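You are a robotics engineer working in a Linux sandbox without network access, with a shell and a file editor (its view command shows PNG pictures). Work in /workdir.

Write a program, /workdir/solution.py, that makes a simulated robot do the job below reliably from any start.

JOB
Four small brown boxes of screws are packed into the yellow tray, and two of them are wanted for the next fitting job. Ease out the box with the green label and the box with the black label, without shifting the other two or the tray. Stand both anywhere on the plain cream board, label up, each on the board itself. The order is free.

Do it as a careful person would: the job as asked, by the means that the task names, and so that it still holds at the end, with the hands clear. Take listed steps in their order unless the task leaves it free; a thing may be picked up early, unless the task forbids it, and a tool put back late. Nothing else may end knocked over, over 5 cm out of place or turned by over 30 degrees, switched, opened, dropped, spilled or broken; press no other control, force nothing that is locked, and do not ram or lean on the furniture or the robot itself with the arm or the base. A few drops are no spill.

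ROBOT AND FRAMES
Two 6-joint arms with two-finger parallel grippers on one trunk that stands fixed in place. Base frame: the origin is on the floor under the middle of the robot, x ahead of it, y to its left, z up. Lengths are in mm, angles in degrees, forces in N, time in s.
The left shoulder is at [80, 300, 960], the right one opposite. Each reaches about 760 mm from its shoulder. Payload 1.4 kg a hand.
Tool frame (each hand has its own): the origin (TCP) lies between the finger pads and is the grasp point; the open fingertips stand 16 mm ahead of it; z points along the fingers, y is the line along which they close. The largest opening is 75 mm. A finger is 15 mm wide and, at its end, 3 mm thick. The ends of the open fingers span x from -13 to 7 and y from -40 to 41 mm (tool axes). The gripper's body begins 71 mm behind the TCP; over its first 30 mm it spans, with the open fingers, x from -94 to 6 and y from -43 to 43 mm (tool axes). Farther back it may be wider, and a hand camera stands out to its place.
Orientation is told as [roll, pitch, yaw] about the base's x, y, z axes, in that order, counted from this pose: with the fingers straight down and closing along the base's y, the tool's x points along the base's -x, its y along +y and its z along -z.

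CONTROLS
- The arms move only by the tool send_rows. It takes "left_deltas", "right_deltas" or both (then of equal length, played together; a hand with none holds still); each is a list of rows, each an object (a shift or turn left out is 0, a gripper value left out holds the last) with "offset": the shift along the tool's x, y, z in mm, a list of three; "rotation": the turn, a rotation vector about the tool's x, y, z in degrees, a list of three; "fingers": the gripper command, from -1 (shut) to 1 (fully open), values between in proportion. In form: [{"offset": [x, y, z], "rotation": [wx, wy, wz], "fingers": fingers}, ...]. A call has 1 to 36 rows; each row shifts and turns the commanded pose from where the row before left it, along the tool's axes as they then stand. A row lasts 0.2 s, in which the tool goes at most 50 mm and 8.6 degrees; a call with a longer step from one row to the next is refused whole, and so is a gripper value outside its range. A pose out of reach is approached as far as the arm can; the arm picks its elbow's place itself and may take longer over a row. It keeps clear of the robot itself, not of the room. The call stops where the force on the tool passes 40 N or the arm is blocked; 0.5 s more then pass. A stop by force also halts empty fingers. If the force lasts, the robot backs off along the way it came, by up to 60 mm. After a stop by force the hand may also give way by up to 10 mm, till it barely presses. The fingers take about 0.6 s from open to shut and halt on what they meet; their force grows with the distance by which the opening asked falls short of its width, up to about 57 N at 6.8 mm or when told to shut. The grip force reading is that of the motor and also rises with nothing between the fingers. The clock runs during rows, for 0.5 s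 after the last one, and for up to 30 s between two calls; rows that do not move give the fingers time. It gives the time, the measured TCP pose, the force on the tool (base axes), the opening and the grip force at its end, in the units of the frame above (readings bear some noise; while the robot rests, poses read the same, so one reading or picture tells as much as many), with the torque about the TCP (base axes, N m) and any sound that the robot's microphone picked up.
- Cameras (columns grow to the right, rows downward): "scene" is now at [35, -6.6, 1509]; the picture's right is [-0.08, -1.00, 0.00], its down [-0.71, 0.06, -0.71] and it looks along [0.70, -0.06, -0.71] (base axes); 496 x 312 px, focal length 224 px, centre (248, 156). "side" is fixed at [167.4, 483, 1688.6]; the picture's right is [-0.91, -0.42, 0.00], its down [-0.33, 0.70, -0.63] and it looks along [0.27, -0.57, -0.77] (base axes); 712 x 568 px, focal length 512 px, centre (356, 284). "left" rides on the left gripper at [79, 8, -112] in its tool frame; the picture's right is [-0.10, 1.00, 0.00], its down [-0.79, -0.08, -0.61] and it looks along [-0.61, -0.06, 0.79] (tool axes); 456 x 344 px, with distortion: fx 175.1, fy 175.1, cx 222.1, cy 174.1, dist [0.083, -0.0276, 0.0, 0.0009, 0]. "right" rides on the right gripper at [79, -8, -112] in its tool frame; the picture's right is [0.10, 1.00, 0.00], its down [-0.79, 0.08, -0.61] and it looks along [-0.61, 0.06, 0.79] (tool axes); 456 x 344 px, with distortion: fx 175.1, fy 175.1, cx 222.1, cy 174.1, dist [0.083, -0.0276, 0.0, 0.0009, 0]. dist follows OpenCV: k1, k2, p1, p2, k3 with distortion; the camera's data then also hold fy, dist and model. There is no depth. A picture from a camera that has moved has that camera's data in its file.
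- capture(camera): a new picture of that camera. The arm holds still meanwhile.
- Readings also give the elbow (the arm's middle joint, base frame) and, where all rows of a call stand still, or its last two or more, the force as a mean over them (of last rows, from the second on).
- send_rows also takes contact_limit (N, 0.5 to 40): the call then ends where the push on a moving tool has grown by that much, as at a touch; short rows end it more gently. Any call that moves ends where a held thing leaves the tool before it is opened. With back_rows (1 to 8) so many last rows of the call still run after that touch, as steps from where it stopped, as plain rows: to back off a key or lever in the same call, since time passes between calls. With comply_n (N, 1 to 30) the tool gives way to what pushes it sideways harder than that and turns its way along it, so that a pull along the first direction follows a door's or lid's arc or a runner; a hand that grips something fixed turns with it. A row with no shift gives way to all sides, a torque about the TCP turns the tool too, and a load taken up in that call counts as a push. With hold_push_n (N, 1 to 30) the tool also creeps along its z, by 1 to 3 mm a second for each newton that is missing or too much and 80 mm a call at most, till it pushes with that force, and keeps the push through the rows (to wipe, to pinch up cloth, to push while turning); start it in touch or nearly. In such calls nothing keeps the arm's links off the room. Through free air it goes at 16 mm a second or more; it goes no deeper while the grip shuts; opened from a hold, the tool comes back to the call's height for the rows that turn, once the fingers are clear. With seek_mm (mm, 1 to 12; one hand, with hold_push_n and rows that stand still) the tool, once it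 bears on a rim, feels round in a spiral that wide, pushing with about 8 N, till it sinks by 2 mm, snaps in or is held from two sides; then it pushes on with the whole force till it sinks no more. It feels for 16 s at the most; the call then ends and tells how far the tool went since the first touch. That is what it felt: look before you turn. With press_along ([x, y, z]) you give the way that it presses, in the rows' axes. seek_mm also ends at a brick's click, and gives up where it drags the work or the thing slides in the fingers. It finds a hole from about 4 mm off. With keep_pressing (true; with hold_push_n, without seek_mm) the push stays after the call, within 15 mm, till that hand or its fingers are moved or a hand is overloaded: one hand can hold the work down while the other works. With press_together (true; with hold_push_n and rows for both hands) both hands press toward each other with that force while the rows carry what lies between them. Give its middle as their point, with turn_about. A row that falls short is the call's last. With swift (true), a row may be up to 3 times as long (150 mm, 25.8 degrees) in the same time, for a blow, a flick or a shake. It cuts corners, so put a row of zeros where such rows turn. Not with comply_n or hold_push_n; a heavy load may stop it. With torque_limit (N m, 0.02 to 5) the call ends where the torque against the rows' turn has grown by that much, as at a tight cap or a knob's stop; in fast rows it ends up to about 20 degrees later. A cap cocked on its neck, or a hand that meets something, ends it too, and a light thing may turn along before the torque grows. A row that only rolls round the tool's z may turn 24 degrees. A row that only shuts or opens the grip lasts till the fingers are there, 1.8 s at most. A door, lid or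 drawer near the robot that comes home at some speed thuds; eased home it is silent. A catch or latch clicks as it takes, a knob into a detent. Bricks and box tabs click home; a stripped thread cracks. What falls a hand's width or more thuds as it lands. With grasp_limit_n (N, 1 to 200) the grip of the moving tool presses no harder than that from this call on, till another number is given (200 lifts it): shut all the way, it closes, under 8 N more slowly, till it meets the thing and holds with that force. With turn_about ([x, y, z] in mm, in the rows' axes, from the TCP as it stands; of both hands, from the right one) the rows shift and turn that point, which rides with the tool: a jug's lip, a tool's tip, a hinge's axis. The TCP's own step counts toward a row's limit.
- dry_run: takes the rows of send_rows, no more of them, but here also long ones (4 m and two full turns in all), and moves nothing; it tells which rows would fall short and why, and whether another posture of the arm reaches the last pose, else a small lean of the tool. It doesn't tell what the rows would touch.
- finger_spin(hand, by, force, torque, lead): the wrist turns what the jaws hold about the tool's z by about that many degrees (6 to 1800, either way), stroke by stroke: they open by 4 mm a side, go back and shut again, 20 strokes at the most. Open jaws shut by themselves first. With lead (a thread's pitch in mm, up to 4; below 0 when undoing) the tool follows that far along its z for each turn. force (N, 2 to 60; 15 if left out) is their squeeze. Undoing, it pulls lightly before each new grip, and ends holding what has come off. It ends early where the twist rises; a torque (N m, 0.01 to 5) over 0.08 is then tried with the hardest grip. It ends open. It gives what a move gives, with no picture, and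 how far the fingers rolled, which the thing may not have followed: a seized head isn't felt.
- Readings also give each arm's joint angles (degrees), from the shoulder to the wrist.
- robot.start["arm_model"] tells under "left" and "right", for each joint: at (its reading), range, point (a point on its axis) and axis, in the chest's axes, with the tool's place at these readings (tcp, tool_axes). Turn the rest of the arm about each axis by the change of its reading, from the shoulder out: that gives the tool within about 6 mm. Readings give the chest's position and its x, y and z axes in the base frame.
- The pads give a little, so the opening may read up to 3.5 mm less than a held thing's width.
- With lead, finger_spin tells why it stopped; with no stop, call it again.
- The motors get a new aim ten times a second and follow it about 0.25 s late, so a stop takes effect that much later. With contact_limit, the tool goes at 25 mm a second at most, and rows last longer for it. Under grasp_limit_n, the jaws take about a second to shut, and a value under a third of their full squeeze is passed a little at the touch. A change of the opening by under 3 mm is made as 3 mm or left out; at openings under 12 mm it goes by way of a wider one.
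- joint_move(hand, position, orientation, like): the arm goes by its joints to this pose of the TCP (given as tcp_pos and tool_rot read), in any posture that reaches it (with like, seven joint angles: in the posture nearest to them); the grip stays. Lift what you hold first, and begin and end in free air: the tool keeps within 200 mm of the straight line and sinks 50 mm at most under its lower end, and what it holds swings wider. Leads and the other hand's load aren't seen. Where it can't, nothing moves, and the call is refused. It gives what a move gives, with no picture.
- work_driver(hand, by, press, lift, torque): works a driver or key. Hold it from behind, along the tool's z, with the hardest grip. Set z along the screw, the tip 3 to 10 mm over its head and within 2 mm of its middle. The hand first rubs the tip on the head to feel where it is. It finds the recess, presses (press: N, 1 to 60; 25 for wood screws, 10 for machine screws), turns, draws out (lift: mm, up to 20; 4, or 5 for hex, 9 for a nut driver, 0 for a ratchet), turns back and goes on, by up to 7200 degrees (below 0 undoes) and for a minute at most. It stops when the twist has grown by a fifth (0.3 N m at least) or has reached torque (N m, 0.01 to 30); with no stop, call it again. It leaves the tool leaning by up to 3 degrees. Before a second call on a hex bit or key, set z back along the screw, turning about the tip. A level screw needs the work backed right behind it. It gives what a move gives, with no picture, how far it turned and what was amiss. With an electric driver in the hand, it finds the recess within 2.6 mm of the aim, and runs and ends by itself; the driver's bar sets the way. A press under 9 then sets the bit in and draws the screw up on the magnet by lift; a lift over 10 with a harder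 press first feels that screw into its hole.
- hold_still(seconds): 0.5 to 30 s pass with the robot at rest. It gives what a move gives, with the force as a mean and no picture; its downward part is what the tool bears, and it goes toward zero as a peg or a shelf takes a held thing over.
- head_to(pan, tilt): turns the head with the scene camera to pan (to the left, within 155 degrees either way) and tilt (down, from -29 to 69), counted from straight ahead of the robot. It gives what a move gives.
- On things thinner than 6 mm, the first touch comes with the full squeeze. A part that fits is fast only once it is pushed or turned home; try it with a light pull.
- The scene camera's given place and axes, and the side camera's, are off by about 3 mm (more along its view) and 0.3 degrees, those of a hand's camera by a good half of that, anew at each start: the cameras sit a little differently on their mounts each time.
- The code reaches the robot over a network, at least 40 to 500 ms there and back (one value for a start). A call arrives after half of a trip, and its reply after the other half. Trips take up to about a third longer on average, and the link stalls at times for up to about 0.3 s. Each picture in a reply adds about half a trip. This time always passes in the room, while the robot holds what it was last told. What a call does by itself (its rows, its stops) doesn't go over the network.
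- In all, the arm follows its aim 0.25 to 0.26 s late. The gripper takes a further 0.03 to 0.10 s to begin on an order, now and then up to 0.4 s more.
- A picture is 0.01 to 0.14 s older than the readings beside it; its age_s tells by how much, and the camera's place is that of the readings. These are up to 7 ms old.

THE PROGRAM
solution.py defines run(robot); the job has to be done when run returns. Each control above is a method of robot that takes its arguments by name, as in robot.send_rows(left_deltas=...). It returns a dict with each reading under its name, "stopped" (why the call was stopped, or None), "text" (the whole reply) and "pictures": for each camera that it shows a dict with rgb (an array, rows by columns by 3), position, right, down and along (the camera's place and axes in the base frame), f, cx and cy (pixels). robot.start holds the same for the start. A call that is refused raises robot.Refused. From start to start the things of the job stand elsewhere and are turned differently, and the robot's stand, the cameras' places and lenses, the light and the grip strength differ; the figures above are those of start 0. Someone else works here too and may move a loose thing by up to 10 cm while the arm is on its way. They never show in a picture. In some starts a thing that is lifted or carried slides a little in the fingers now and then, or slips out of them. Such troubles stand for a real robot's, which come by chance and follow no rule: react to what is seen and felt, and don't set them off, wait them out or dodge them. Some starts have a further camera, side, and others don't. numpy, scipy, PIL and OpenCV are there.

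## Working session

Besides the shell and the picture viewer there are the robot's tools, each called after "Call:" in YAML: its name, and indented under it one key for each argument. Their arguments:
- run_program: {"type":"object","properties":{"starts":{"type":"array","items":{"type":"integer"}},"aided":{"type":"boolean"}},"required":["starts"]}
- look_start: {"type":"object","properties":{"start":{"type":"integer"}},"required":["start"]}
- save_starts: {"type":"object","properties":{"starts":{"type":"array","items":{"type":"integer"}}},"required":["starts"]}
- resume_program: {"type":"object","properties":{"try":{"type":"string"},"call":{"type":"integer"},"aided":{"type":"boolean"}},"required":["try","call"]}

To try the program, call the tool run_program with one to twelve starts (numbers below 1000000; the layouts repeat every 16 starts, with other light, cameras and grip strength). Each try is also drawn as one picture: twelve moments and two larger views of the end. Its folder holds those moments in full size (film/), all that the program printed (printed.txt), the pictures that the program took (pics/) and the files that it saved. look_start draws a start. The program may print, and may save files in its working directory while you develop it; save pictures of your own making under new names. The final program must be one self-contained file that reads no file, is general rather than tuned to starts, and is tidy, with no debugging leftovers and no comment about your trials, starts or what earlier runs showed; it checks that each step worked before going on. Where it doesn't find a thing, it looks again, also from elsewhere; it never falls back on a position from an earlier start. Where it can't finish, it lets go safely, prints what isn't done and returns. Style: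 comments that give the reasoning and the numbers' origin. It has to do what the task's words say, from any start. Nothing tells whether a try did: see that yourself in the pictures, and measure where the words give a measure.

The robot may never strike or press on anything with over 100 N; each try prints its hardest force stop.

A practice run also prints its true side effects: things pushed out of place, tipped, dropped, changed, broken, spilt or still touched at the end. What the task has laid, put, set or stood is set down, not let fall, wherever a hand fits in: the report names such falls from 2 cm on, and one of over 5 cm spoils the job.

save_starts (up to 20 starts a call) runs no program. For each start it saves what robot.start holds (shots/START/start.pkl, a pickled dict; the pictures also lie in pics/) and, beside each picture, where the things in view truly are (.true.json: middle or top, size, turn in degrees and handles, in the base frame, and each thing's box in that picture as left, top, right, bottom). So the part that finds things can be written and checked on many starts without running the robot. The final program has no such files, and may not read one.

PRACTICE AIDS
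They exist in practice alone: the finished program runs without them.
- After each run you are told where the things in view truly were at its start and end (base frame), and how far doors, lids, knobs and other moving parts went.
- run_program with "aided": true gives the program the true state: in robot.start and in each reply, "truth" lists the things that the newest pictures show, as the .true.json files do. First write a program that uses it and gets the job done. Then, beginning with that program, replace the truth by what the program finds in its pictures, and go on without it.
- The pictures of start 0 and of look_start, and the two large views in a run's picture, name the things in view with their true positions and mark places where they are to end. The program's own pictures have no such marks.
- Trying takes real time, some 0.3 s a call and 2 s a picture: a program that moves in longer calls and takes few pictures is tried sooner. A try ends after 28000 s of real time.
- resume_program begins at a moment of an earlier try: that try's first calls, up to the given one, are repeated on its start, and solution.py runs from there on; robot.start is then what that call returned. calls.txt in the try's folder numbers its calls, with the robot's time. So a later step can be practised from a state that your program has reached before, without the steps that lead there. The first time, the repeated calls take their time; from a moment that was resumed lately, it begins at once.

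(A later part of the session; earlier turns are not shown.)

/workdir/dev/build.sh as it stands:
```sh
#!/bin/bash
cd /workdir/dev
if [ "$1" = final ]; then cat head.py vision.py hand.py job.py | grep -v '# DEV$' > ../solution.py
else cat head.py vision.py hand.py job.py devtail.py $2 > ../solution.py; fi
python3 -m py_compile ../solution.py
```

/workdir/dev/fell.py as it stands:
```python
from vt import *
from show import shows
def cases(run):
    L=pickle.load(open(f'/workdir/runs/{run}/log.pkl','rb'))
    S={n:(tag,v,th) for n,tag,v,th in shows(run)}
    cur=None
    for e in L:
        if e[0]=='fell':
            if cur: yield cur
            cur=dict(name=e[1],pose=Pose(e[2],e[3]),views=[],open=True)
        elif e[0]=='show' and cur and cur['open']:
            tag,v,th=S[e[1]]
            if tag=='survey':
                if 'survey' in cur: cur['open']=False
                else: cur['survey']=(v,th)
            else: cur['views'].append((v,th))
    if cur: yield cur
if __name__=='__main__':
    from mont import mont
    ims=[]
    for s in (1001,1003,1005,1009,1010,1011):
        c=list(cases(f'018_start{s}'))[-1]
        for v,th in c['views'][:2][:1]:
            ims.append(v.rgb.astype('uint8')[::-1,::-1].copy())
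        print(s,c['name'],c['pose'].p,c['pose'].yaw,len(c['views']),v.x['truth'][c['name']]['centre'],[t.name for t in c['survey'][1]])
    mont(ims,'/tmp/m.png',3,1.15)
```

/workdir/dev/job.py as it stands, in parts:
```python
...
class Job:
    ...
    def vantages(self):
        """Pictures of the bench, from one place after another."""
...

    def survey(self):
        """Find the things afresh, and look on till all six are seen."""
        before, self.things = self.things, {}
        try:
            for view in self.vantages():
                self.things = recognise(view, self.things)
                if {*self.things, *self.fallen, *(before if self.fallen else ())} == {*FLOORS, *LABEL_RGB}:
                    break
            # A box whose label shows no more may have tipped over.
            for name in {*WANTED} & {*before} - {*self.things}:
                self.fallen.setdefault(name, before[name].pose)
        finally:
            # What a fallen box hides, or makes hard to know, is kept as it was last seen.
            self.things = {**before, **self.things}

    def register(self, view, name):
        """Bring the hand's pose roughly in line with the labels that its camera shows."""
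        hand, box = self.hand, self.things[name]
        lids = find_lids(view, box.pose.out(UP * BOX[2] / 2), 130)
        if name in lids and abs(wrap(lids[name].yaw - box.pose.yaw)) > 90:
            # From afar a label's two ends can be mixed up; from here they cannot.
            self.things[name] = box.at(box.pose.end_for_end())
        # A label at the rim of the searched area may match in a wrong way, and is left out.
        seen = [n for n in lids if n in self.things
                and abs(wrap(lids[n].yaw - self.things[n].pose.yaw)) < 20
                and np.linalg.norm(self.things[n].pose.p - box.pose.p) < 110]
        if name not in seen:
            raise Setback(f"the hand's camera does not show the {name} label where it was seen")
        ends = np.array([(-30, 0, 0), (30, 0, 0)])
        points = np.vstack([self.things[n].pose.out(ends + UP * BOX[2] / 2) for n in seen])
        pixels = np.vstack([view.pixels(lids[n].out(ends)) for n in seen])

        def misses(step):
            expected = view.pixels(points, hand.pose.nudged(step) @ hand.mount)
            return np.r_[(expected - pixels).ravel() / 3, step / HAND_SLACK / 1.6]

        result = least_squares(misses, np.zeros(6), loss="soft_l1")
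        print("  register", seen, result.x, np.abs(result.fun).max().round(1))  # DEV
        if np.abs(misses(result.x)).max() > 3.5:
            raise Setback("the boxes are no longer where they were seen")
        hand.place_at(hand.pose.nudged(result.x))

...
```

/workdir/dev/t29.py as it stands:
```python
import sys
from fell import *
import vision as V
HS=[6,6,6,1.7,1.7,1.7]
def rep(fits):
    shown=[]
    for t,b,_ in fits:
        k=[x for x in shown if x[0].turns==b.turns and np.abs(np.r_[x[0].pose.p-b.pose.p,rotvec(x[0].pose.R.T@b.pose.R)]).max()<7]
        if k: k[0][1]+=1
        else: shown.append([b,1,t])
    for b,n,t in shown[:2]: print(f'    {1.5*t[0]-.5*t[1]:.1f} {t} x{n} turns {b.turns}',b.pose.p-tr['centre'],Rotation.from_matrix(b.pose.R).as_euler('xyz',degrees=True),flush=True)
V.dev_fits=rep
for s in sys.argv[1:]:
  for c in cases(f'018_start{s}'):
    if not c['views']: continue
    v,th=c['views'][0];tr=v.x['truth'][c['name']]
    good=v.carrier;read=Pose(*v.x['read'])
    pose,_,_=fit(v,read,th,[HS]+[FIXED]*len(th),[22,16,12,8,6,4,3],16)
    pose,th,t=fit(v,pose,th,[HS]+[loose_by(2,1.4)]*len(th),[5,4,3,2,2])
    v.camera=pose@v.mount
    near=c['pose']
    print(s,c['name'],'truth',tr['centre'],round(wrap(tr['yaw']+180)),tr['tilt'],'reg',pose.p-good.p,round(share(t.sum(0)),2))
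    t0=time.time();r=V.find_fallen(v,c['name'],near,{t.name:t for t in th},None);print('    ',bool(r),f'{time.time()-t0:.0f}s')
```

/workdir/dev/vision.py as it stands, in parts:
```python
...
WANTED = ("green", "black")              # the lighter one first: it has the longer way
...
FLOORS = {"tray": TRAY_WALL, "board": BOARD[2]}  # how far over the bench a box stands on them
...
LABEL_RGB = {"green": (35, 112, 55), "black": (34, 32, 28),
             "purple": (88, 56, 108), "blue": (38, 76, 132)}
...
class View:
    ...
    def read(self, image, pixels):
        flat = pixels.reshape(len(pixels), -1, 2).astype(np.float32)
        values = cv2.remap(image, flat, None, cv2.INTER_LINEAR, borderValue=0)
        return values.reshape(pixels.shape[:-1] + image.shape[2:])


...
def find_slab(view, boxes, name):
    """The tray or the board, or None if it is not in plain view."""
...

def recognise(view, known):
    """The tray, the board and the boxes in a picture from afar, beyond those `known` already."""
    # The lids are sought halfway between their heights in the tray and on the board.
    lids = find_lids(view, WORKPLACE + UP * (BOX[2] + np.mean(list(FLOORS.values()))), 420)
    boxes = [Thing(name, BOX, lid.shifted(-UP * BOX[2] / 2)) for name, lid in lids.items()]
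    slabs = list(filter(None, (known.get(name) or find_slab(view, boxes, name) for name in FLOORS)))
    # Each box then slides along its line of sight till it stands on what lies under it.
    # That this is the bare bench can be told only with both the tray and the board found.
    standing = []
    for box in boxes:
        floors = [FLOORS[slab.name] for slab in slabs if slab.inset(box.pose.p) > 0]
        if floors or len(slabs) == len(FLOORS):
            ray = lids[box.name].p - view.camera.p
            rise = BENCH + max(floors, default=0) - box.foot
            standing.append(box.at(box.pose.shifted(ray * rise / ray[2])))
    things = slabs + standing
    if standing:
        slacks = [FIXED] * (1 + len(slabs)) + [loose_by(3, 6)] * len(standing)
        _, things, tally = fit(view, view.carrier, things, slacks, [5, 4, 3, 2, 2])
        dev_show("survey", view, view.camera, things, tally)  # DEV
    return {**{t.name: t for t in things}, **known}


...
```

```bash
cd /workdir/dev; python3 - <<'E'
def sub(s,old,new,n=1):
    assert s.count(old)==n,(old,s.count(old))
    return s.replace(old,new)
s=open('vision.py').read()
s=sub(s,'''def recognise(view, known):
    """The tray, the board and the boxes in a picture from afar, beyond those `known` already."""
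''','''def recognise(view, known, last):
    """The tray, the board and the boxes in a picture from afar, beyond those `known` already.

    Where the tray or the board is not found, the one in `last` stands in, if there is one.
    """
''')
s=sub(s,'''    slabs = list(filter(None, (known.get(name) or find_slab(view, boxes, name) for name in FLOORS)))
''','''    slabs = list(filter(None, (known.get(name) or find_slab(view, boxes, name) or last.get(name)
                               for name in FLOORS)))
''')
open('vision.py','w').write(s)
s=open('job.py').read()
old=s[s.index("    def survey(self):"):s.index("    def register(self")]
new='''    def survey(self):
        """Find the things afresh, and look on till all six are seen."""
        before, self.things = self.things, {}
        # What a fallen box hides, or makes hard to know, is kept as it was last seen.
        sought = {*WANTED} - {*self.fallen} if self.fallen else {*FLOORS, *LABEL_RGB}
        try:
            for view in self.vantages():
                self.things = recognise(view, self.things, before if self.fallen else {})
                if sought <= {*self.things}:
                    break
            # A box whose label shows from nowhere any more may have tipped over.
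            for name in {*WANTED} & {*before} - {*self.things}:
                self.fallen.setdefault(name, before[name].pose)
        finally:
            self.things = {**before, **self.things}

'''
s=s.replace(old,new)
open('job.py','w').write(s)
E
./build.sh dev x_drop.py; sed -i 's/V.find_fallen/V.find_fallen/' t29.py; (timeout 400 python3 t29.py 1001 1003 1005 1009 1011 2>&1 | cut -c1-170)
```

```text
1001 green truth [459.0, -141.0, 985.0] 17 0 reg [ 0.2 -0.1 -0. ] 0.78
    24.8 [26.3 29.1] x5 turns 0 [2.3 1.  0.5] [ 0.   0.  16.4]
    17.6 [17.9 18.4] x5 turns 2 [2.2 1.  0.5] [ 0.   0.  16.3]
     True 16s
1003 green truth [514.0, -53.0, 948.0] 1 90 reg [0.3 0.  0.6] 0.92
    19.6 [20.4 22.1] x12 turns 1 [ 3.1 -2.9  0. ] [0.  0.  1.1]
    19.4 [20.5 22.7] x2 turns 2 [-2.7 -8.8  8.6] [1.7 1.1 2.3]
     True 15s
1005 green truth [516.0, -65.0, 946.0] 0 65 reg [ 0.1 -0.1  0.1] 0.88
    22.4 [22.8 23.6] x14 turns 1 [-1.8  0.7  1.3] [25.5 -0.8  0.3]
    19.2 [21.5 26.3] x3 turns 2 [-20.5 -16.9  32.3] [25.4 -3.5 -0.7]
     True 18s
1009 black truth [459.0, -227.0, 933.0] 12 90 reg [ 1.2 -0.1  0.4] 0.96
    36.0 [38.2 42.4] x3 turns -1 [9.  2.3 0. ] [ 0.   0.  12.2]
    27.1 [31.4 40.1] x2 turns 0 [12.1  0.6 -2.5] [ 0.   0.  12.7]
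     True 16s
1011 black truth [566.0, -26.0, 948.0] 18 90 reg [ 0.3 -0.  -0. ] 0.94
    10.8 [15.4 24.6] x1 turns -1 [121.8 -92.1  -3.4] [17.   0.  11.3]
    10.8 [12.7 16.5] x1 turns -1 [ 27.3 -57.4 -15. ] [ 0.   0.  11.6]
     False 20s
```

Call:
run_program:
  starts: [1004,1011,1013,1014,1015,1016,1017,1018,1019]
  aided: true

```text
start 1004: the program ran to its end; ended at 1764 s after 212 calls; force stops 0; side effects: box of x screws tipped; picture: runs/021_start1004/film.png
truly, at the start (base frame, mm): box of three and a half by sixteen screws middle [530.0, -223.0, 930.0], turned 180.0 degrees; cream panel offcut middle [444.0, 107.0, 909.0], turned -4.0 degrees; box of five by seventy screws middle [530.0, -297.0, 930.0], turned 180.0 degrees; parts tray middle [530.0, -260.0, 917.0], turned 90.0 degrees; box of four by thirty screws middle [530.0, -371.0, 930.0], turned 180.0 degrees; box of four by forty screws middle [530.0, -149.0, 930.0], turned -180.0 degrees; abrasives drawer middle [589.0, 386.0, 782.0], slid to 0.0 (shut 0.0, open 336.0); edging drawer middle [589.0, -147.0, 782.0], slid to 0.0 (shut 0.0, open 336.0); hinge borer middle [660.0, 500.0, 1089.0], turned -90.0 degrees; dowelled frame middle [470.0, -721.0, 915.0], turned -90.0 degrees; disc sander switch middle [657.0, -30.0, 917.0], turned to -8.0 degrees (shut -8.0, open 8.0)
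truly, at the end (base frame, mm): box of three and a half by sixteen screws middle [461.0, -126.0, 967.0], turned -180.0 degrees; cream panel offcut middle [444.0, 107.0, 909.0], turned -4.0 degrees; box of five by seventy screws middle [530.0, -297.0, 930.0], turned -180.0 degrees; box of four by thirty screws middle [530.0, -371.0, 930.0], turned -180.0 degrees; dowelled frame middle [470.0, -721.0, 915.0], turned -90.0 degrees; parts tray middle [530.0, -260.0, 917.0], turned 90.0 degrees; open-ended spanner middle [585.0, -671.0, 902.0], turned -86.0 degrees; abrasives drawer middle [589.0, 386.0, 782.0], slid to 0.0 (shut 0.0, open 336.0); borer clamp arm middle [630.0, 677.0, 1014.0], turned to 84.4 degrees (shut -2.0, open 87.0); frame stile middle [470.0, -834.0, 915.0], slid to 0.0 (shut 0.0, open 12.0); hinge borer middle [660.0, 500.0, 1089.0], turned -90.0 degrees; hinge borer bit middle [698.0, 500.0, 1015.0], turned to 0.0 degrees (shut 0.0, open 360.0)
truly, parts that move: abrasives drawer slides from 0 (shut) to 336 (open) mm: 0 at the start, 0 to 0 on the way, 0 at the end; edging drawer slides from 0 (shut) to 336 (open) mm: 0 at the start, 0 to 0 on the way, 0 at the end; disc sander switch turns from -8 (shut) to 8 (open) degrees: -8 at the start, -8 to -8 on the way, -8 at the end; borer clamp arm turns from -2 (shut) to 87 (open) degrees: 84.4 at the start, 84.4 to 84.4 on the way, 84.4 at the end; hinge borer bit turns from 0 (shut) to 360 (open) degrees: 0 at the start, 0 to 0 on the way, 0 at the end; frame stile slides from 0 (shut) to 12 (open) mm: 0 at the start, 0 to 0 on the way, 0 at the end; edging iron dial turns from 0 (shut) to 120 (open) degrees: 0 at the start, 0 to 0 on the way, 0 at the end; disc sander disc turns from 0 (shut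) to 360 (open) degrees: -0 at the start, -0 to -0 on the way, -0 at the end
Setback: DROP ('green', 158)
Setback: dropped at 148
Setback: the green box is not found where it fell
Setback: the green box is not found where it fell
Setback: the green box is not found where it fell
Setback: the green box is not found where it fell
Setback: the green box is not found where it fell
Setback: the green box is not found where it fell
Setback: the green box is not found where it fell
Setback: the green box is no longer where it was seen
Setback: the green box is not found where it fell
Setback: the green box is not found where it fell
Setback: the green box is not found where it fell
Setback: the green box is not found where it fell
Setback: the green box is not found where it fell
Setback: the green box is not found where it fell
Setback: the green box is not found where it fell
Setback: the green box is not found where it fell
Setback: the green box is not found where it fell
Not done: the box with the green label was not seen standing on the board.
Not done: the box with the black label was not seen standing on the board.

start 1011: the program ran to its end; ended at 762 s after 170 calls; force stops 0; side effects: box of x screws tipped; picture: runs/021_start1011/film.png
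truly, at the start (base frame, mm): box of three and a half by sixteen screws middle [580.0, -223.0, 930.0], turned 180.0 degrees; cream panel offcut middle [593.0, 110.0, 909.0], turned -180.0 degrees; box of five by seventy screws middle [580.0, -297.0, 930.0], turned 180.0 degrees; parts tray middle [580.0, -260.0, 917.0], turned 90.0 degrees; box of four by thirty screws middle [580.0, -371.0, 930.0], turned 180.0 degrees; box of four by forty screws middle [580.0, -149.0, 930.0], turned -180.0 degrees; abrasives drawer middle [639.0, 386.0, 782.0], slid to 0.0 (shut 0.0, open 336.0); edging drawer middle [639.0, -147.0, 782.0], slid to 0.0 (shut 0.0, open 336.0)
truly, at the end (base frame, mm): box of three and a half by sixteen screws middle [575.0, 82.0, 945.0], turned -159.0 degrees; cream panel offcut middle [593.0, 110.0, 909.0], turned -180.0 degrees; box of five by seventy screws middle [609.0, 26.0, 948.0], turned -168.0 degrees; box of four by thirty screws middle [580.0, -371.0, 930.0], turned 180.0 degrees; dowelled frame middle [520.0, -721.0, 915.0], turned -90.0 degrees; parts tray middle [580.0, -261.0, 917.0], turned 90.0 degrees
truly, parts that move: abrasives drawer slides from 0 (shut) to 336 (open) mm: 0 at the start, 0 to 0 on the way, 0 at the end; edging drawer slides from 0 (shut) to 336 (open) mm: 0 at the start, 0 to 0 on the way, 0 at the end; disc sander switch turns from -8 (shut) to 8 (open) degrees: -8 at the start, -8 to -8 on the way, -8 at the end; edging iron dial turns from 0 (shut) to 120 (open) degrees: 0 at the start, 0 to 0 on the way, 0 at the end; disc sander disc turns from 0 (shut) to 360 (open) degrees: -0 at the start, -0 to -0 on the way, -0 at the end; worktop bolt nut turns from 0 (shut) to 1080 (open) degrees: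 -0 at the start, -0 to -0 on the way, -0 at the end; hinge borer switch turns from -8 (shut) to 8 (open) degrees: -8 at the start, -8 to -8 on the way, -8 at the end
Setback: DROP ('black', 185)
Setback: dropped at 175
Setback: the black box and a free place on the board are not both within reach
Setback: the black box and a free place on the board are not both within reach
Setback: the black box and a free place on the board are not both within reach
Setback: the black box and a free place on the board are not both within reach
Setback: the black box and a free place on the board are not both within reach
Setback: the black box and a free place on the board are not both within reach
Setback: the black box and a free place on the board are not both within reach
Setback: the black box and a free place on the board are not both within reach
Setback: the black box and a free place on the board are not both within reach
Setback: the black box and a free place on the board are not both within reach
Setback: the black box and a free place on the board are not both within reach
Setback: the black box and a free place on the board are not both within reach
Setback: the black box and a free place on the board are not both within reach
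Setback: the black box and a free place on the board are not both within reach
Setback: the black box and a free place on the board are not both within reach
Not done: the box with the black label was not seen standing on the board.

start 1013: the program ran to its end; ended at 245 s after 114 calls; force stops 0; side effects: none; picture: runs/021_start1013/film.png
truly, at the start (base frame, mm): box of three and a half by sixteen screws middle [530.0, -123.0, 930.0], turned 180.0 degrees; cream panel offcut middle [488.0, 210.0, 909.0], turned -3.0 degrees; box of five by seventy screws middle [530.0, -197.0, 930.0], turned 180.0 degrees; box of four by thirty screws middle [530.0, -271.0, 930.0], turned 180.0 degrees; parts tray middle [530.0, -160.0, 917.0], turned 90.0 degrees; box of four by forty screws middle [530.0, -49.0, 930.0], turned -180.0 degrees; dowelled frame middle [470.0, -621.0, 915.0], turned -90.0 degrees; abrasives drawer middle [589.0, 486.0, 782.0], slid to 0.0 (shut 0.0, open 336.0); open-ended spanner middle [585.0, -571.0, 902.0], turned -86.0 degrees; edging drawer middle [589.0, -47.0, 782.0], slid to 0.0 (shut 0.0, open 336.0); disc sander switch middle [657.0, 70.0, 917.0], turned to -8.0 degrees (shut -8.0, open 8.0)
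truly, at the end (base frame, mm): box of three and a half by sixteen screws middle [467.0, 200.0, 945.0], turned -130.0 degrees; cream panel offcut middle [488.0, 210.0, 909.0], turned -3.0 degrees; box of five by seventy screws middle [500.0, 106.0, 945.0], turned -138.0 degrees; dowelled frame middle [470.0, -621.0, 915.0], turned -90.0 degrees; box of four by thirty screws middle [530.0, -271.0, 930.0], turned -180.0 degrees; frame stile middle [470.0, -734.0, 915.0], slid to 0.0 (shut 0.0, open 12.0); open-ended spanner middle [585.0, -571.0, 902.0], turned -86.0 degrees; abrasives drawer middle [589.0, 486.0, 782.0], slid to 0.0 (shut 0.0, open 336.0); parts tray middle [530.0, -160.0, 917.0], turned 90.0 degrees
truly, parts that move: abrasives drawer slides from 0 (shut) to 336 (open) mm: 0 at the start, 0 to 0 on the way, 0 at the end; edging drawer slides from 0 (shut) to 336 (open) mm: 0 at the start, 0 to 0 on the way, 0 at the end; disc sander switch turns from -8 (shut) to 8 (open) degrees: -8 at the start, -8 to -8 on the way, -8 at the end; frame stile slides from 0 (shut) to 12 (open) mm: 0 at the start, 0 to 0 on the way, 0 at the end; edging iron dial turns from 0 (shut) to 120 (open) degrees: 0 at the start, 0 to 0 on the way, 0 at the end; disc sander disc turns from 0 (shut) to 360 (open) degrees: -0 at the start, -0 to -0 on the way, -0 at the end; worktop bolt nut turns from 0 (shut) to 1080 (open) degrees: -0 at the start, -0 to -0 on the way, -0 at the end; hinge borer switch turns from -8 (shut) to 8 (open) degrees: -8 at the start, -8 to -8 on the way, -8 at the end
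Setback: DROP ('green', 178)
Setback: dropped at 178
Done: both boxes stand on the board.

start 1014: the program ran to its end; ended at 521 s after 141 calls; force stops 0; side effects: box of x screws tipped; box of x screws was dropped, not set down; box of five by seventy screws was let fall 7 cm into its place; picture: runs/021_start1014/film.png
truly, at the start (base frame, mm): box of three and a half by sixteen screws middle [480.0, -173.0, 930.0], turned 180.0 degrees; cream panel offcut middle [451.0, 157.0, 909.0], turned -180.0 degrees; box of five by seventy screws middle [480.0, -247.0, 930.0], turned 180.0 degrees; box of four by thirty screws middle [480.0, -321.0, 930.0], turned 180.0 degrees; dowelled frame middle [420.0, -671.0, 915.0], turned -90.0 degrees; open-ended spanner middle [535.0, -621.0, 902.0], turned -86.0 degrees; parts tray middle [480.0, -210.0, 917.0], turned 90.0 degrees; abrasives drawer middle [539.0, 436.0, 782.0], slid to 0.0 (shut 0.0, open 336.0); frame stile middle [420.0, -784.0, 915.0], slid to 0.0 (shut 0.0, open 12.0); hinge borer switch middle [697.0, 405.0, 968.0], turned to -8.0 degrees (shut -8.0, open 8.0); hinge borer middle [610.0, 550.0, 1089.0], turned -90.0 degrees; hinge borer bit middle [648.0, 550.0, 1015.0], turned to 0.0 degrees (shut 0.0, open 360.0); disc sander switch middle [607.0, 20.0, 917.0], turned to -8.0 degrees (shut -8.0, open 8.0); box of four by forty screws middle [480.0, -99.0, 930.0], turned -180.0 degrees; worktop joint middle [660.0, -577.0, 919.0], turned -90.0 degrees
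truly, at the end (base frame, mm): box of three and a half by sixteen screws middle [438.0, 157.0, 945.0], turned -130.0 degrees; cream panel offcut middle [451.0, 157.0, 909.0], turned -180.0 degrees; box of five by seventy screws middle [469.0, -193.0, 933.0], turned -176.0 degrees; box of four by thirty screws middle [480.0, -321.0, 930.0], turned -180.0 degrees; dowelled frame middle [420.0, -671.0, 915.0], turned -90.0 degrees; open-ended spanner middle [535.0, -621.0, 902.0], turned -86.0 degrees; parts tray middle [480.0, -210.0, 917.0], turned 90.0 degrees; frame stile middle [420.0, -784.0, 915.0], slid to 0.0 (shut 0.0, open 12.0); abrasives drawer middle [539.0, 436.0, 782.0], slid to 0.0 (shut 0.0, open 336.0); hinge borer middle [610.0, 550.0, 1089.0], turned -90.0 degrees; hinge borer bit middle [648.0, 550.0, 1015.0], turned to 0.0 degrees (shut 0.0, open 360.0); borer clamp arm middle [580.0, 727.0, 1014.0], turned to 84.4 degrees (shut -2.0, open 87.0); worktop joint middle [660.0, -577.0, 919.0], turned -90.0 degrees; box of four by forty screws middle [480.0, -99.0, 930.0], turned 180.0 degrees; hinge borer head middle [675.0, 550.0, 1117.0], slid to -0.0 (shut 0.0, open 69.0); borer toggle clamp middle [580.0, 766.0, 1008.0], turned to 85.0 degrees (shut 0.0, open 85.0)
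truly, parts that move: abrasives drawer slides from 0 (shut) to 336 (open) mm: 0 at the start, 0 to 0 on the way, 0 at the end; frame stile slides from 0 (shut) to 12 (open) mm: 0 at the start, 0 to 0 on the way, 0 at the end; hinge borer switch turns from -8 (shut) to 8 (open) degrees: -8 at the start, -8 to -8 on the way, -8 at the end; hinge borer bit turns from 0 (shut) to 360 (open) degrees: 0 at the start, 0 to 0 on the way, 0 at the end; disc sander switch turns from -8 (shut) to 8 (open) degrees: -8 at the start, -8 to -8 on the way, -8 at the end; borer clamp arm turns from -2 (shut) to 87 (open) degrees: 84.4 at the start, 84.4 to 84.4 on the way, 84.4 at the end; hinge borer head slides from 0 (shut) to 69 (open) mm: -0 at the start, -0 to -0 on the way, -0 at the end; borer toggle clamp turns from 0 (shut) to 85 (open) degrees: 85 at the start, 85 to 85 on the way, 85 at the end
Setback: DROP ('black', 100)
Setback: dropped at 90
Setback: the black box and a free place on the board are not both within reach
Setback: the black box and a free place on the board are not both within reach
Setback: the black box and a free place on the board are not both within reach
Setback: the black box and a free place on the board are not both within reach
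Setback: the black box and a free place on the board are not both within reach
Setback: the black box and a free place on the board are not both within reach
Setback: the black box and a free place on the board are not both within reach
Setback: the black box and a free place on the board are not both within reach
Setback: the black box and a free place on the board are not both within reach
Setback: the black box and a free place on the board are not both within reach
Setback: the black box and a free place on the board are not both within reach
Setback: the black box and a free place on the board are not both within reach
Setback: the black box and a free place on the board are not both within reach
Setback: the black box and a free place on the board are not both within reach
Setback: the black box and a free place on the board are not both within reach
Setback: the black box and a free place on the board are not both within reach
Not done: the box with the black label was not seen standing on the board.

start 1015: the program ran to its end; ended at 198 s after 94 calls; force stops 0; side effects: none; picture: runs/021_start1015/film.png
truly, at the start (base frame, mm): box of three and a half by sixteen screws middle [530.0, -173.0, 930.0], turned 180.0 degrees; cream panel offcut middle [530.0, 158.0, 909.0], turned -175.0 degrees; box of five by seventy screws middle [530.0, -247.0, 930.0], turned 180.0 degrees; box of four by thirty screws middle [530.0, -321.0, 930.0], turned 180.0 degrees; parts tray middle [530.0, -210.0, 917.0], turned 90.0 degrees; box of four by forty screws middle [530.0, -99.0, 930.0], turned -180.0 degrees; abrasives drawer middle [589.0, 436.0, 782.0], slid to 0.0 (shut 0.0, open 336.0); edging drawer middle [589.0, -97.0, 782.0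], slid to 0.0 (shut 0.0, open 336.0); dowelled frame middle [470.0, -671.0, 915.0], turned -90.0 degrees; open-ended spanner middle [585.0, -621.0, 902.0], turned -86.0 degrees; hinge borer middle [660.0, 550.0, 1089.0], turned -90.0 degrees
truly, at the end (base frame, mm): box of three and a half by sixteen screws middle [512.0, 127.0, 945.0], turned -151.0 degrees; cream panel offcut middle [530.0, 158.0, 909.0], turned -175.0 degrees; box of five by seventy screws middle [552.0, 44.0, 945.0], turned -160.0 degrees; dowelled frame middle [470.0, -671.0, 915.0], turned -90.0 degrees; box of four by thirty screws middle [530.0, -321.0, 930.0], turned -180.0 degrees; open-ended spanner middle [585.0, -621.0, 902.0], turned -86.0 degrees; parts tray middle [530.0, -210.0, 917.0], turned 90.0 degrees; frame stile middle [470.0, -784.0, 915.0], slid to 0.0 (shut 0.0, open 12.0); abrasives drawer middle [589.0, 436.0, 782.0], slid to 0.0 (shut 0.0, open 336.0)
truly, parts that move: abrasives drawer slides from 0 (shut) to 336 (open) mm: 0 at the start, 0 to 0 on the way, 0 at the end; edging drawer slides from 0 (shut) to 336 (open) mm: 0 at the start, 0 to 0 on the way, 0 at the end; frame stile slides from 0 (shut) to 12 (open) mm: 0 at the start, 0 to 0 on the way, 0 at the end; disc sander switch turns from -8 (shut) to 8 (open) degrees: -8 at the start, -8 to -8 on the way, -8 at the end; edging iron dial turns from 0 (shut) to 120 (open) degrees: 0 at the start, 0 to 0 on the way, 0 at the end; disc sander disc turns from 0 (shut) to 360 (open) degrees: -0 at the start, -0 to -0 on the way, -0 at the end; worktop bolt nut turns from 0 (shut) to 1080 (open) degrees: -0 at the start, -0 to -0 on the way, -0 at the end; hinge borer switch turns from -8 (shut) to 8 (open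) degrees: -8 at the start, -8 to -8 on the way, -8 at the end
Setback: DROP ('black', 200)
Setback: dropped at 192
Done: both boxes stand on the board.

start 1016: the program ran to its end; ended at 201 s after 82 calls; force stops 0; side effects: none; picture: runs/021_start1016/film.png
truly, at the start (base frame, mm): box of three and a half by sixteen screws middle [530.0, -223.0, 930.0], turned 180.0 degrees; cream panel offcut middle [512.0, 106.0, 909.0], turned -174.0 degrees; box of five by seventy screws middle [530.0, -297.0, 930.0], turned 180.0 degrees; parts tray middle [530.0, -260.0, 917.0], turned 90.0 degrees; box of four by thirty screws middle [530.0, -371.0, 930.0], turned 180.0 degrees; box of four by forty screws middle [530.0, -149.0, 930.0], turned -180.0 degrees; abrasives drawer middle [589.0, 386.0, 782.0], slid to 0.0 (shut 0.0, open 336.0); edging drawer middle [589.0, -147.0, 782.0], slid to 0.0 (shut 0.0, open 336.0); hinge borer middle [660.0, 500.0, 1089.0], turned -90.0 degrees; dowelled frame middle [470.0, -721.0, 915.0], turned -90.0 degrees; disc sander switch middle [657.0, -30.0, 917.0], turned to -8.0 degrees (shut -8.0, open 8.0)
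truly, at the end (base frame, mm): box of three and a half by sixteen screws middle [499.0, 99.0, 945.0], turned -138.0 degrees; cream panel offcut middle [512.0, 106.0, 909.0], turned -174.0 degrees; box of five by seventy screws middle [524.0, -3.0, 945.0], turned -162.0 degrees; box of four by thirty screws middle [530.0, -371.0, 930.0], turned -180.0 degrees; dowelled frame middle [470.0, -721.0, 915.0], turned -90.0 degrees; parts tray middle [530.0, -260.0, 917.0], turned 90.0 degrees; open-ended spanner middle [585.0, -671.0, 902.0], turned -86.0 degrees; borer clamp arm middle [630.0, 677.0, 1014.0], turned to 84.4 degrees (shut -2.0, open 87.0); abrasives drawer middle [589.0, 386.0, 782.0], slid to 0.0 (shut 0.0, open 336.0); box of four by forty screws middle [530.0, -149.0, 930.0], turned 180.0 degrees; hinge borer middle [660.0, 500.0, 1089.0], turned -90.0 degrees; hinge borer bit middle [698.0, 500.0, 1015.0], turned to 0.0 degrees (shut 0.0, open 360.0); frame stile middle [470.0, -834.0, 915.0], slid to 0.0 (shut 0.0, open 12.0)
truly, parts that move: abrasives drawer slides from 0 (shut) to 336 (open) mm: 0 at the start, 0 to 0 on the way, 0 at the end; edging drawer slides from 0 (shut) to 336 (open) mm: 0 at the start, 0 to 0 on the way, 0 at the end; disc sander switch turns from -8 (shut) to 8 (open) degrees: -8 at the start, -8 to -8 on the way, -8 at the end; borer clamp arm turns from -2 (shut) to 87 (open) degrees: 84.4 at the start, 84.4 to 84.4 on the way, 84.4 at the end; hinge borer bit turns from 0 (shut) to 360 (open) degrees: 0 at the start, 0 to 0 on the way, 0 at the end; frame stile slides from 0 (shut) to 12 (open) mm: 0 at the start, 0 to 0 on the way, 0 at the end; edging iron dial turns from 0 (shut) to 120 (open) degrees: 0 at the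 start, 0 to 0 on the way, 0 at the end; disc sander disc turns from 0 (shut) to 360 (open) degrees: -0 at the start, -0 to -0 on the way, -0 at the end
Setback: DROP ('green', 195)
Setback: dropped at 199
Done: both boxes stand on the board.

start 1017: the program ran to its end; ended at 202 s after 84 calls; force stops 0; side effects: none; picture: runs/021_start1017/film.png
truly, at the start (base frame, mm): box of three and a half by sixteen screws middle [480.0, -223.0, 930.0], turned 180.0 degrees; cream panel offcut middle [410.0, 104.0, 909.0], turned -173.0 degrees; box of five by seventy screws middle [480.0, -297.0, 930.0], turned 180.0 degrees; box of four by thirty screws middle [480.0, -371.0, 930.0], turned 180.0 degrees; dowelled frame middle [420.0, -721.0, 915.0], turned -90.0 degrees; parts tray middle [480.0, -260.0, 917.0], turned 90.0 degrees; abrasives drawer middle [539.0, 386.0, 782.0], slid to 0.0 (shut 0.0, open 336.0); hinge borer middle [610.0, 500.0, 1089.0], turned -90.0 degrees; open-ended spanner middle [535.0, -671.0, 902.0], turned -86.0 degrees; hinge borer bit middle [648.0, 500.0, 1015.0], turned to 0.0 degrees (shut 0.0, open 360.0); hinge borer switch middle [697.0, 355.0, 968.0], turned to -8.0 degrees (shut -8.0, open 8.0); box of four by forty screws middle [480.0, -149.0, 930.0], turned -180.0 degrees; hinge borer head middle [675.0, 500.0, 1117.0], slid to -0.0 (shut 0.0, open 69.0); frame stile middle [420.0, -834.0, 915.0], slid to 0.0 (shut 0.0, open 12.0)
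truly, at the end (base frame, mm): box of three and a half by sixteen screws middle [395.0, 108.0, 945.0], turned -130.0 degrees; cream panel offcut middle [410.0, 104.0, 909.0], turned -173.0 degrees; box of five by seventy screws middle [417.0, 4.0, 945.0], turned -141.0 degrees; box of four by thirty screws middle [480.0, -371.0, 930.0], turned -180.0 degrees; dowelled frame middle [420.0, -721.0, 915.0], turned -90.0 degrees; parts tray middle [480.0, -260.0, 917.0], turned 90.0 degrees; open-ended spanner middle [535.0, -671.0, 902.0], turned -86.0 degrees; borer clamp arm middle [580.0, 677.0, 1014.0], turned to 84.4 degrees (shut -2.0, open 87.0); hinge borer middle [610.0, 500.0, 1089.0], turned -90.0 degrees; hinge borer bit middle [648.0, 500.0, 1015.0], turned to 0.0 degrees (shut 0.0, open 360.0); abrasives drawer middle [539.0, 386.0, 782.0], slid to 0.0 (shut 0.0, open 336.0); box of four by forty screws middle [480.0, -149.0, 930.0], turned -180.0 degrees; borer toggle clamp middle [580.0, 716.0, 1008.0], turned to 85.0 degrees (shut 0.0, open 85.0); frame stile middle [420.0, -834.0, 915.0], slid to 0.0 (shut 0.0, open 12.0); hinge borer head middle [675.0, 500.0, 1117.0], slid to -0.0 (shut 0.0, open 69.0); worktop joint middle [660.0, -627.0, 919.0], turned -90.0 degrees
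truly, parts that move: abrasives drawer slides from 0 (shut) to 336 (open) mm: 0 at the start, 0 to 0 on the way, 0 at the end; hinge borer bit turns from 0 (shut) to 360 (open) degrees: 0 at the start, 0 to 0 on the way, 0 at the end; hinge borer switch turns from -8 (shut) to 8 (open) degrees: -8 at the start, -8 to -8 on the way, -8 at the end; hinge borer head slides from 0 (shut) to 69 (open) mm: -0 at the start, -0 to -0 on the way, -0 at the end; frame stile slides from 0 (shut) to 12 (open) mm: 0 at the start, 0 to 0 on the way, 0 at the end; borer clamp arm turns from -2 (shut) to 87 (open) degrees: 84.4 at the start, 84.4 to 84.4 on the way, 84.4 at the end; borer toggle clamp turns from 0 (shut) to 85 (open) degrees: 85 at the start, 85 to 85 on the way, 85 at the end; edging drawer slides from 0 (shut) to 336 (open) mm: 0 at the start, 0 to 0 on the way, 0 at the end
Setback: DROP ('black', 165)
Setback: dropped at 172
Done: both boxes stand on the board.

start 1018: the program ran to its end; ended at 808 s after 252 calls; force stops 0; side effects: box of x screws tipped; box of x screws was dropped, not set down; box of three and a half by sixteen screws was let fall 8 cm into its place; picture: runs/021_start1018/film.png
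truly, at the start (base frame, mm): box of three and a half by sixteen screws middle [530.0, -123.0, 930.0], turned 180.0 degrees; cream panel offcut middle [489.0, 197.0, 909.0], turned 0.0 degrees; box of five by seventy screws middle [530.0, -197.0, 930.0], turned 180.0 degrees; box of four by thirty screws middle [530.0, -271.0, 930.0], turned 180.0 degrees; parts tray middle [530.0, -160.0, 917.0], turned 90.0 degrees; box of four by forty screws middle [530.0, -49.0, 930.0], turned -180.0 degrees; dowelled frame middle [470.0, -621.0, 915.0], turned -90.0 degrees; abrasives drawer middle [589.0, 486.0, 782.0], slid to 0.0 (shut 0.0, open 336.0); edging drawer middle [589.0, -47.0, 782.0], slid to 0.0 (shut 0.0, open 336.0); open-ended spanner middle [585.0, -571.0, 902.0], turned -86.0 degrees; disc sander switch middle [657.0, 70.0, 917.0], turned to -8.0 degrees (shut -8.0, open 8.0)
truly, at the end (base frame, mm): box of three and a half by sixteen screws middle [531.0, -140.0, 933.0], turned 180.0 degrees; cream panel offcut middle [489.0, 197.0, 909.0], turned 0.0 degrees; box of five by seventy screws middle [530.0, -197.0, 930.0], turned 180.0 degrees; dowelled frame middle [470.0, -621.0, 915.0], turned -90.0 degrees; box of four by thirty screws middle [530.0, -271.0, 930.0], turned 180.0 degrees; frame stile middle [470.0, -734.0, 915.0], slid to 0.0 (shut 0.0, open 12.0); open-ended spanner middle [585.0, -571.0, 902.0], turned -86.0 degrees; abrasives drawer middle [589.0, 486.0, 782.0], slid to 0.0 (shut 0.0, open 336.0); parts tray middle [530.0, -160.0, 917.0], turned 90.0 degrees
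truly, parts that move: abrasives drawer slides from 0 (shut) to 336 (open) mm: 0 at the start, 0 to 0 on the way, 0 at the end; edging drawer slides from 0 (shut) to 336 (open) mm: 0 at the start, 0 to 0 on the way, 0 at the end; disc sander switch turns from -8 (shut) to 8 (open) degrees: -8 at the start, -8 to -8 on the way, -8 at the end; frame stile slides from 0 (shut) to 12 (open) mm: 0 at the start, 0 to 0 on the way, 0 at the end; edging iron dial turns from 0 (shut) to 120 (open) degrees: 0 at the start, 0 to 0 on the way, 0 at the end; disc sander disc turns from 0 (shut) to 360 (open) degrees: -0 at the start, -0 to -0 on the way, -0 at the end; worktop bolt nut turns from 0 (shut) to 1080 (open) degrees: -0 at the start, -0 to -0 on the way, -0 at the end
Setback: DROP ('green', 70)
Setback: dropped at 75
Not done: the box with the green label was not seen standing on the board.
Not done: the box with the black label was not seen standing on the board.

start 1019: the program ran to its end; ended at 452 s after 188 calls; force stops 0; side effects: none; picture: runs/021_start1019/film.png
truly, at the start (base frame, mm): box of three and a half by sixteen screws middle [530.0, -223.0, 930.0], turned 180.0 degrees; cream panel offcut middle [541.0, 100.0, 909.0], turned -179.0 degrees; box of five by seventy screws middle [530.0, -297.0, 930.0], turned 180.0 degrees; parts tray middle [530.0, -260.0, 917.0], turned 90.0 degrees; box of four by thirty screws middle [530.0, -371.0, 930.0], turned 180.0 degrees; box of four by forty screws middle [530.0, -149.0, 930.0], turned -180.0 degrees; abrasives drawer middle [589.0, 386.0, 782.0], slid to 0.0 (shut 0.0, open 336.0); edging drawer middle [589.0, -147.0, 782.0], slid to 0.0 (shut 0.0, open 336.0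); hinge borer middle [660.0, 500.0, 1089.0], turned -90.0 degrees; disc sander switch middle [657.0, -30.0, 917.0], turned to -8.0 degrees (shut -8.0, open 8.0); dowelled frame middle [470.0, -721.0, 915.0], turned -90.0 degrees
truly, at the end (base frame, mm): box of three and a half by sixteen screws middle [524.0, 89.0, 945.0], turned -140.0 degrees; cream panel offcut middle [541.0, 100.0, 909.0], turned -179.0 degrees; box of five by seventy screws middle [553.0, -4.0, 945.0], turned -149.0 degrees; box of four by thirty screws middle [530.0, -371.0, 930.0], turned -180.0 degrees; dowelled frame middle [470.0, -721.0, 915.0], turned -90.0 degrees; parts tray middle [530.0, -260.0, 917.0], turned 90.0 degrees; open-ended spanner middle [585.0, -671.0, 902.0], turned -86.0 degrees; borer clamp arm middle [630.0, 677.0, 1014.0], turned to 84.4 degrees (shut -2.0, open 87.0); abrasives drawer middle [589.0, 386.0, 782.0], slid to 0.0 (shut 0.0, open 336.0); box of four by forty screws middle [530.0, -149.0, 930.0], turned 180.0 degrees; hinge borer middle [660.0, 500.0, 1089.0], turned -90.0 degrees; frame stile middle [470.0, -834.0, 915.0], slid to 0.0 (shut 0.0, open 12.0); hinge borer bit middle [698.0, 500.0, 1015.0], turned to 0.0 degrees (shut 0.0, open 360.0)
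truly, parts that move: abrasives drawer slides from 0 (shut) to 336 (open) mm: 0 at the start, 0 to 0 on the way, 0 at the end; edging drawer slides from 0 (shut) to 336 (open) mm: 0 at the start, 0 to 0 on the way, 0 at the end; disc sander switch turns from -8 (shut) to 8 (open) degrees: -8 at the start, -8 to -8 on the way, -8 at the end; borer clamp arm turns from -2 (shut) to 87 (open) degrees: 84.4 at the start, 84.4 to 84.4 on the way, 84.4 at the end; frame stile slides from 0 (shut) to 12 (open) mm: 0 at the start, 0 to 0 on the way, 0 at the end; edging iron dial turns from 0 (shut) to 120 (open) degrees: 0 at the start, 0 to 0 on the way, 0 at the end; disc sander disc turns from 0 (shut) to 360 (open) degrees: -0 at the start, -0 to -0 on the way, -0 at the end; worktop bolt nut turns from 0 (shut) to 1080 (open) degrees: -0 at the start, -0 to -0 on the way, -0 at the end
Setback: DROP ('green', 125)
Setback: dropped at 131
Setback: stopped in row 6 (right hand): the held thing left the tool
Setback: stopped in row 12 (right hand): the held thing left the tool
Setback: stopped in row 7 (right hand): the held thing left the tool
Setback: stopped in row 1 (right hand): the held thing left the tool
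Done: both boxes stand on the board.
```

```bash
cd /workdir/runs; grep -A70 "dropped at" 021_start1018/dev.txt | grep -vE "slab|survey" | cut -c1-170 | head -44; echo ======; grep -A16 "dropped at" 021_start1011/dev.txt | grep -vE "slab|survey" | cut -c1-170;  echo ======; grep -A30 "dropped at" 021_start1004/dev.txt | grep -E "fallen|TRUTH" | cut -c1-170; grep "TRUTH green" 021_start1004/dev.txt | tail -3
```

```text
Setback: dropped at 75
[25] t=53.3 r 8 rows [435.8, -63.5, 1124.8] [10.1, -57.7, 0.7] F [5.0, 2.5, 2.8] gap 0.0 0.0 
[26] t=57.2 r 15 rows [249.3, -470.6, 1038.9] [0.1, -14.7, -35.0] F [-2.9, 4.9, -4.5] gap 0.0 0.0 
[29] t=68.7 r 15 rows [474.2, -54.9, 1068.9] [0.2, -34.9, 10.9] F [-7.5, -6.9, -6.1] gap 0.0 0.1 
 #12 far err [10.7 -0.8 -4.5] [-2.7  0.8  4. ] step [10.7 -0.8 -4.5 -2.7  0.8  4. ] tray:1.00/25 board:1.00/31 blue:1.00/9 purple:0.90/36 black:0.78/40
  fallen 32.9 [36.1 42.4] x2 turns -1 [ 548.1 -139.   933. ] [0.  0.  0.3]
  fallen 31.2 [34.7 41.9] x3 turns -1 [ 538.4 -138.9  933. ] [ 0.   0.  -0.7]
[31] t=93.7 r 4 rows [474.6, -136.9, 1057.0] [1.9, -27.9, -4.8] F [7.7, 4.6, 5.6] gap 0.0 0.2 
 #13 far err [ 7.5 -1.1 -0.1] [-1.7  1.4  4.8] step [-2.   2.2  5.8  0.2  0.1  0.5] tray:1.00/41 board:1.00/19 blue:0.74/37 purple:0.81/35 black:0.79/35
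  fallen 25.0 [26.2 28.6] x7 turns -1 [ 538.7 -139.4  933. ] [0. 0. 0.]
  fallen 19.8 [27.6 43.1] x4 turns 0 [ 504.  -187.   985.5] [0.  0.  4.6]
  gaps [30.   2.1]
  plan green (46, 20, 14, 24)
[33] t=108.6 r 6 rows [527.5, -155.2, 995.2] [4.7, -46.7, -7.5] F [3.6, 0.7, 2.2] gap 0.0 0.1 
 #14 far err [11.1 -1.9 -4.4] [-2.8  2.2  4.2] step [ 4.  -0.7 -6.7  0.3  0.8  0.2] blue:0.90/43 purple:0.89/57 black:0.81/49 green:0.92/47
[35] t=112.2 r 3 rows [523.3, -155.5, 986.9] [4.2, -47.7, -6.9] F [6.1, 0.8, 1.5] gap 0.0 0.0 
[36] t=114.9 r 9 rows [520.6, -156.6, 980.6] [3.6, -47.5, -6.8] F [3.1, 1.3, 6.3] gap 0.0 0.0 
[37] t=116.5 r 4 rows [521.3, -143.7, 979.6] [3.7, -47.5, -6.9] F [-4.6, -2.6, 4.4] gap 0.0 0.2 
  drag 14 [ 0.7 12.9 -1.   0.1 -0.  -0. ] -7.5
[38] t=117.8 r 2 rows [521.0, -138.5, 980.1] [3.6, -47.4, -6.9] F [-2.9, -2.9, 6.5] gap 0.0 0.1 
  drag 18 [ 0.4 18.1 -0.5  0.   0.1 -0.1] -7.3
[39] t=120.4 r 9 rows [522.9, -137.4, 983.1] [3.9, -47.8, -7.2] F [4.7, 2.1, 1.9] gap 0.0 0.2 
[40] t=122.9 r 8 rows [443.9, -137.3, 1052.6] [4.2, -47.6, -7.0] F [2.1, 0.0, 0.2] gap 0.0 0.0 
[41] t=126.4 r 13 rows [251.8, -470.9, 1039.4] [-0.2, -14.6, -35.1] F [-4.5, 3.2, -4.2] gap 0.0 0.0 
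[44] t=137.5 r 13 rows [480.0, -141.6, 1052.8] [0.2, -27.1, -0.2] F [-0.3, -1.6, -0.3] gap 0.0 0.0 
 #16 far err [ 7.6 -2.   0.4] [-1.8  1.2  4.2] step [ 7.6 -2.   0.4 -1.8  1.2  4.2] tray:0.89/45 board:1.00/20 blue:0.76/40 purple:0.84/35 black:0.86/36
  fallen 25.6 [26.6 28.4] x6 turns -1 [ 538.1 -139.1  933. ] [ 0.   0.  -0.1]
  fallen 20.9 [30.2 48.8] x2 turns -1 [500.  -69.9 988. ] [0.  0.  3.3]
  gaps [30.   2.5]
  plan green (46, 20, 14, 24)
[46] t=154.3 r 7 rows [526.9, -154.3, 994.2] [4.8, -46.7, -7.0] F [7.9, 3.9, 2.3] gap 0.0 0.1 
 #17 far err [11.3 -1.8 -4.2] [-2.8  2.3  4.6] step [ 4.4  0.8 -7.   0.3  1.2  1.1] blue:0.84/39 purple:0.87/57 black:0.85/49 green:0.90/52
[48] t=157.9 r 3 rows [522.7, -155.4, 984.1] [4.6, -47.7, -8.0] F [4.7, 1.1, 2.2] gap 0.0 0.0 
[49] t=160.5 r 9 rows [521.1, -155.4, 980.6] [3.5, -47.7, -7.2] F [3.3, 0.4, 6.6] gap 0.0 0.0 
[50] t=162.2 r 4 rows [521.9, -142.0, 979.9] [3.8, -47.6, -7.5] F [-3.1, -2.1, 5.2] gap 0.0 0.1 
  drag 14 [ 0.8 13.4 -0.7  0.2  0.1 -0.1] -7.3
[51] t=163.4 r 2 rows [520.6, -138.1, 980.3] [3.4, -47.5, -7.2] F [-2.1, -1.8, 5.9] gap 0.0 0.0 
  drag 18 [-0.5 17.3 -0.3 -0.   0.2 -0.1] -7.0
[52] t=166.0 r 9 rows [523.2, -136.9, 982.6] [3.5, -48.1, -7.4] F [-4.7, -1.7, -1.8] gap 0.0 0.0 
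[53] t=168.5 r 8 rows [444.1, -136.7, 1052.5] [3.7, -47.8, -7.5] F [5.2, 2.0, 1.5] gap 0.0 0.1 
[54] t=172.0 r 13 rows [250.1, -470.5, 1039.0] [-0.1, -14.8, -35.0] F [-2.0, 3.7, -3.8] gap 0.0 0.0 
[57] t=183.2 r 13 rows [478.6, -138.5, 1053.4] [0.2, -27.1, -0.2] F [-9.4, -5.5, -7.4] gap 0.0 0.0 
 #19 far err [ 7.9 -0.5 -0.1] [-2.1  1.1  4.1] step [ 7.9 -0.5 -0.1 -2.1  1.1  4.1] tray:0.87/45 board:1.00/20 blue:0.75/40 purple:0.87/35 black:0.83/36
  fallen 26.4 [27.3 29.1] x7 turns -1 [ 538.2 -138.5  933. ] [ 0.   0.  -0.3]
======
Setback: dropped at 175
[52] t=109.4 r 8 rows [534.2, -64.0, 1150.9] [1.7, -61.3, 10.6] F [6.1, 2.7, 3.7] gap 0.0 2.2 
[53] t=113.5 r 16 rows [247.7, -470.4, 1039.3] [0.0, -14.7, -35.2] F [-1.9, 2.8, -2.9] gap 0.0 2.5 
[56] t=125.1 r 16 rows [524.0, -62.8, 1083.2] [0.2, -43.2, 9.9] F [-7.3, -5.7, -6.0] gap 0.0 2.4 
 #24 far err [ 1.4 -6.9 -4.6] [-0.4  2.3 -0.1] step [ 1.4 -6.9 -4.6 -0.4  2.3 -0.1] tray:0.82/23 board:0.76/35 purple:0.89/37 green:0.98/37
  fallen 22.7 [23.5 25. ] x19 turns 1 [595.7 -45.8 948. ] [0. 0. 1.]
  fallen 18.8 [25.4 38.5] x1 turns 0 [ 593.1 -125.5  985.5] [0.  0.  1.1]
  gaps [30. 30.]
  plan black (54, 12, 10, 22)
[58] t=152.7 r 6 rows [589.3, -40.8, 1018.5] [-0.5, -56.3, 1.5] F [2.2, 2.2, 3.2] gap 65.2 0.1 
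 #25 far err [ 0.  -6.7 -7.9] [-0.1  1.4  0.3] step [-1.3  0.3 -3.5 -0.1 -0.9  0.5] board:1.00/2 green:1.00/44 black:1.00/27
  miss 36 [-1.7 -2.  -3.3] [-0.3 -0.9  0.1] 65.0
[60] t=155.4 r 2 rows [590.4, -41.2, 1008.1] [-0.1, -55.3, 1.1] F [-3.3, -0.7, 0.8] gap 65.2 0.0 
 #26 look err [-1.4 -4.  -7.7] [-0.3  1.4  0.2] step [-1.2  2.7  0.3 -0.2 -0.1 -0.1] board:1.00/3 green:0.95/45 black:1.00/33
======
  fallen 14.6 [25.5 47.3] x1 turns -1 [ 514.8 -192.1  988. ] [ 0.   0.  -2.1]
  fallen 14.1 [21.6 36.6] x1 turns 0 [ 481.5 -106.1  936. ] [19.1  4.4  9.1]
  fallen 22.7 [28.1 38.8] x1 turns -1 [ 451.4 -112.3  955.2] [21.6  4.6 -3.4]
  fallen 20.4 [26.2 37.9] x2 turns -1 [ 462.2 -114.3  952.4] [18.2 -1.8 -3.4]
  fallen 12.3 [17.4 27.7] x2 turns 2 [530.8 -88.4 965.6] [18.5  1.  24.2]
  fallen 12.2 [19.  32.6] x2 turns 0 [533.8 -90.8 964.7] [17.8  0.8 18.9]
  fallen 18.3 [28.8 49.8] x1 turns -1 [ 472.6 -104.3  945.7] [21.6  2.1 15.4]
  fallen 16.9 [22.6 33.8] x1 turns -1 [ 483.2 -109.7  933. ] [ 0.   0.  -9.4]
  fallen 17.1 [26.1 44.2] x1 turns -1 [ 473.7 -106.9  949.8] [22.2  3.6  9.6]
  fallen 16.6 [19.9 26.6] x1 turns 0 [ 550.2 -104.   945.7] [10.4  7.7 13. ]
   TRUTH green [532.0, -222.0, 931.0] -180 0
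   TRUTH green [523.0, -222.0, 992.0] -179 2
   TRUTH green [461.0, -126.0, 967.0] -180 59
```

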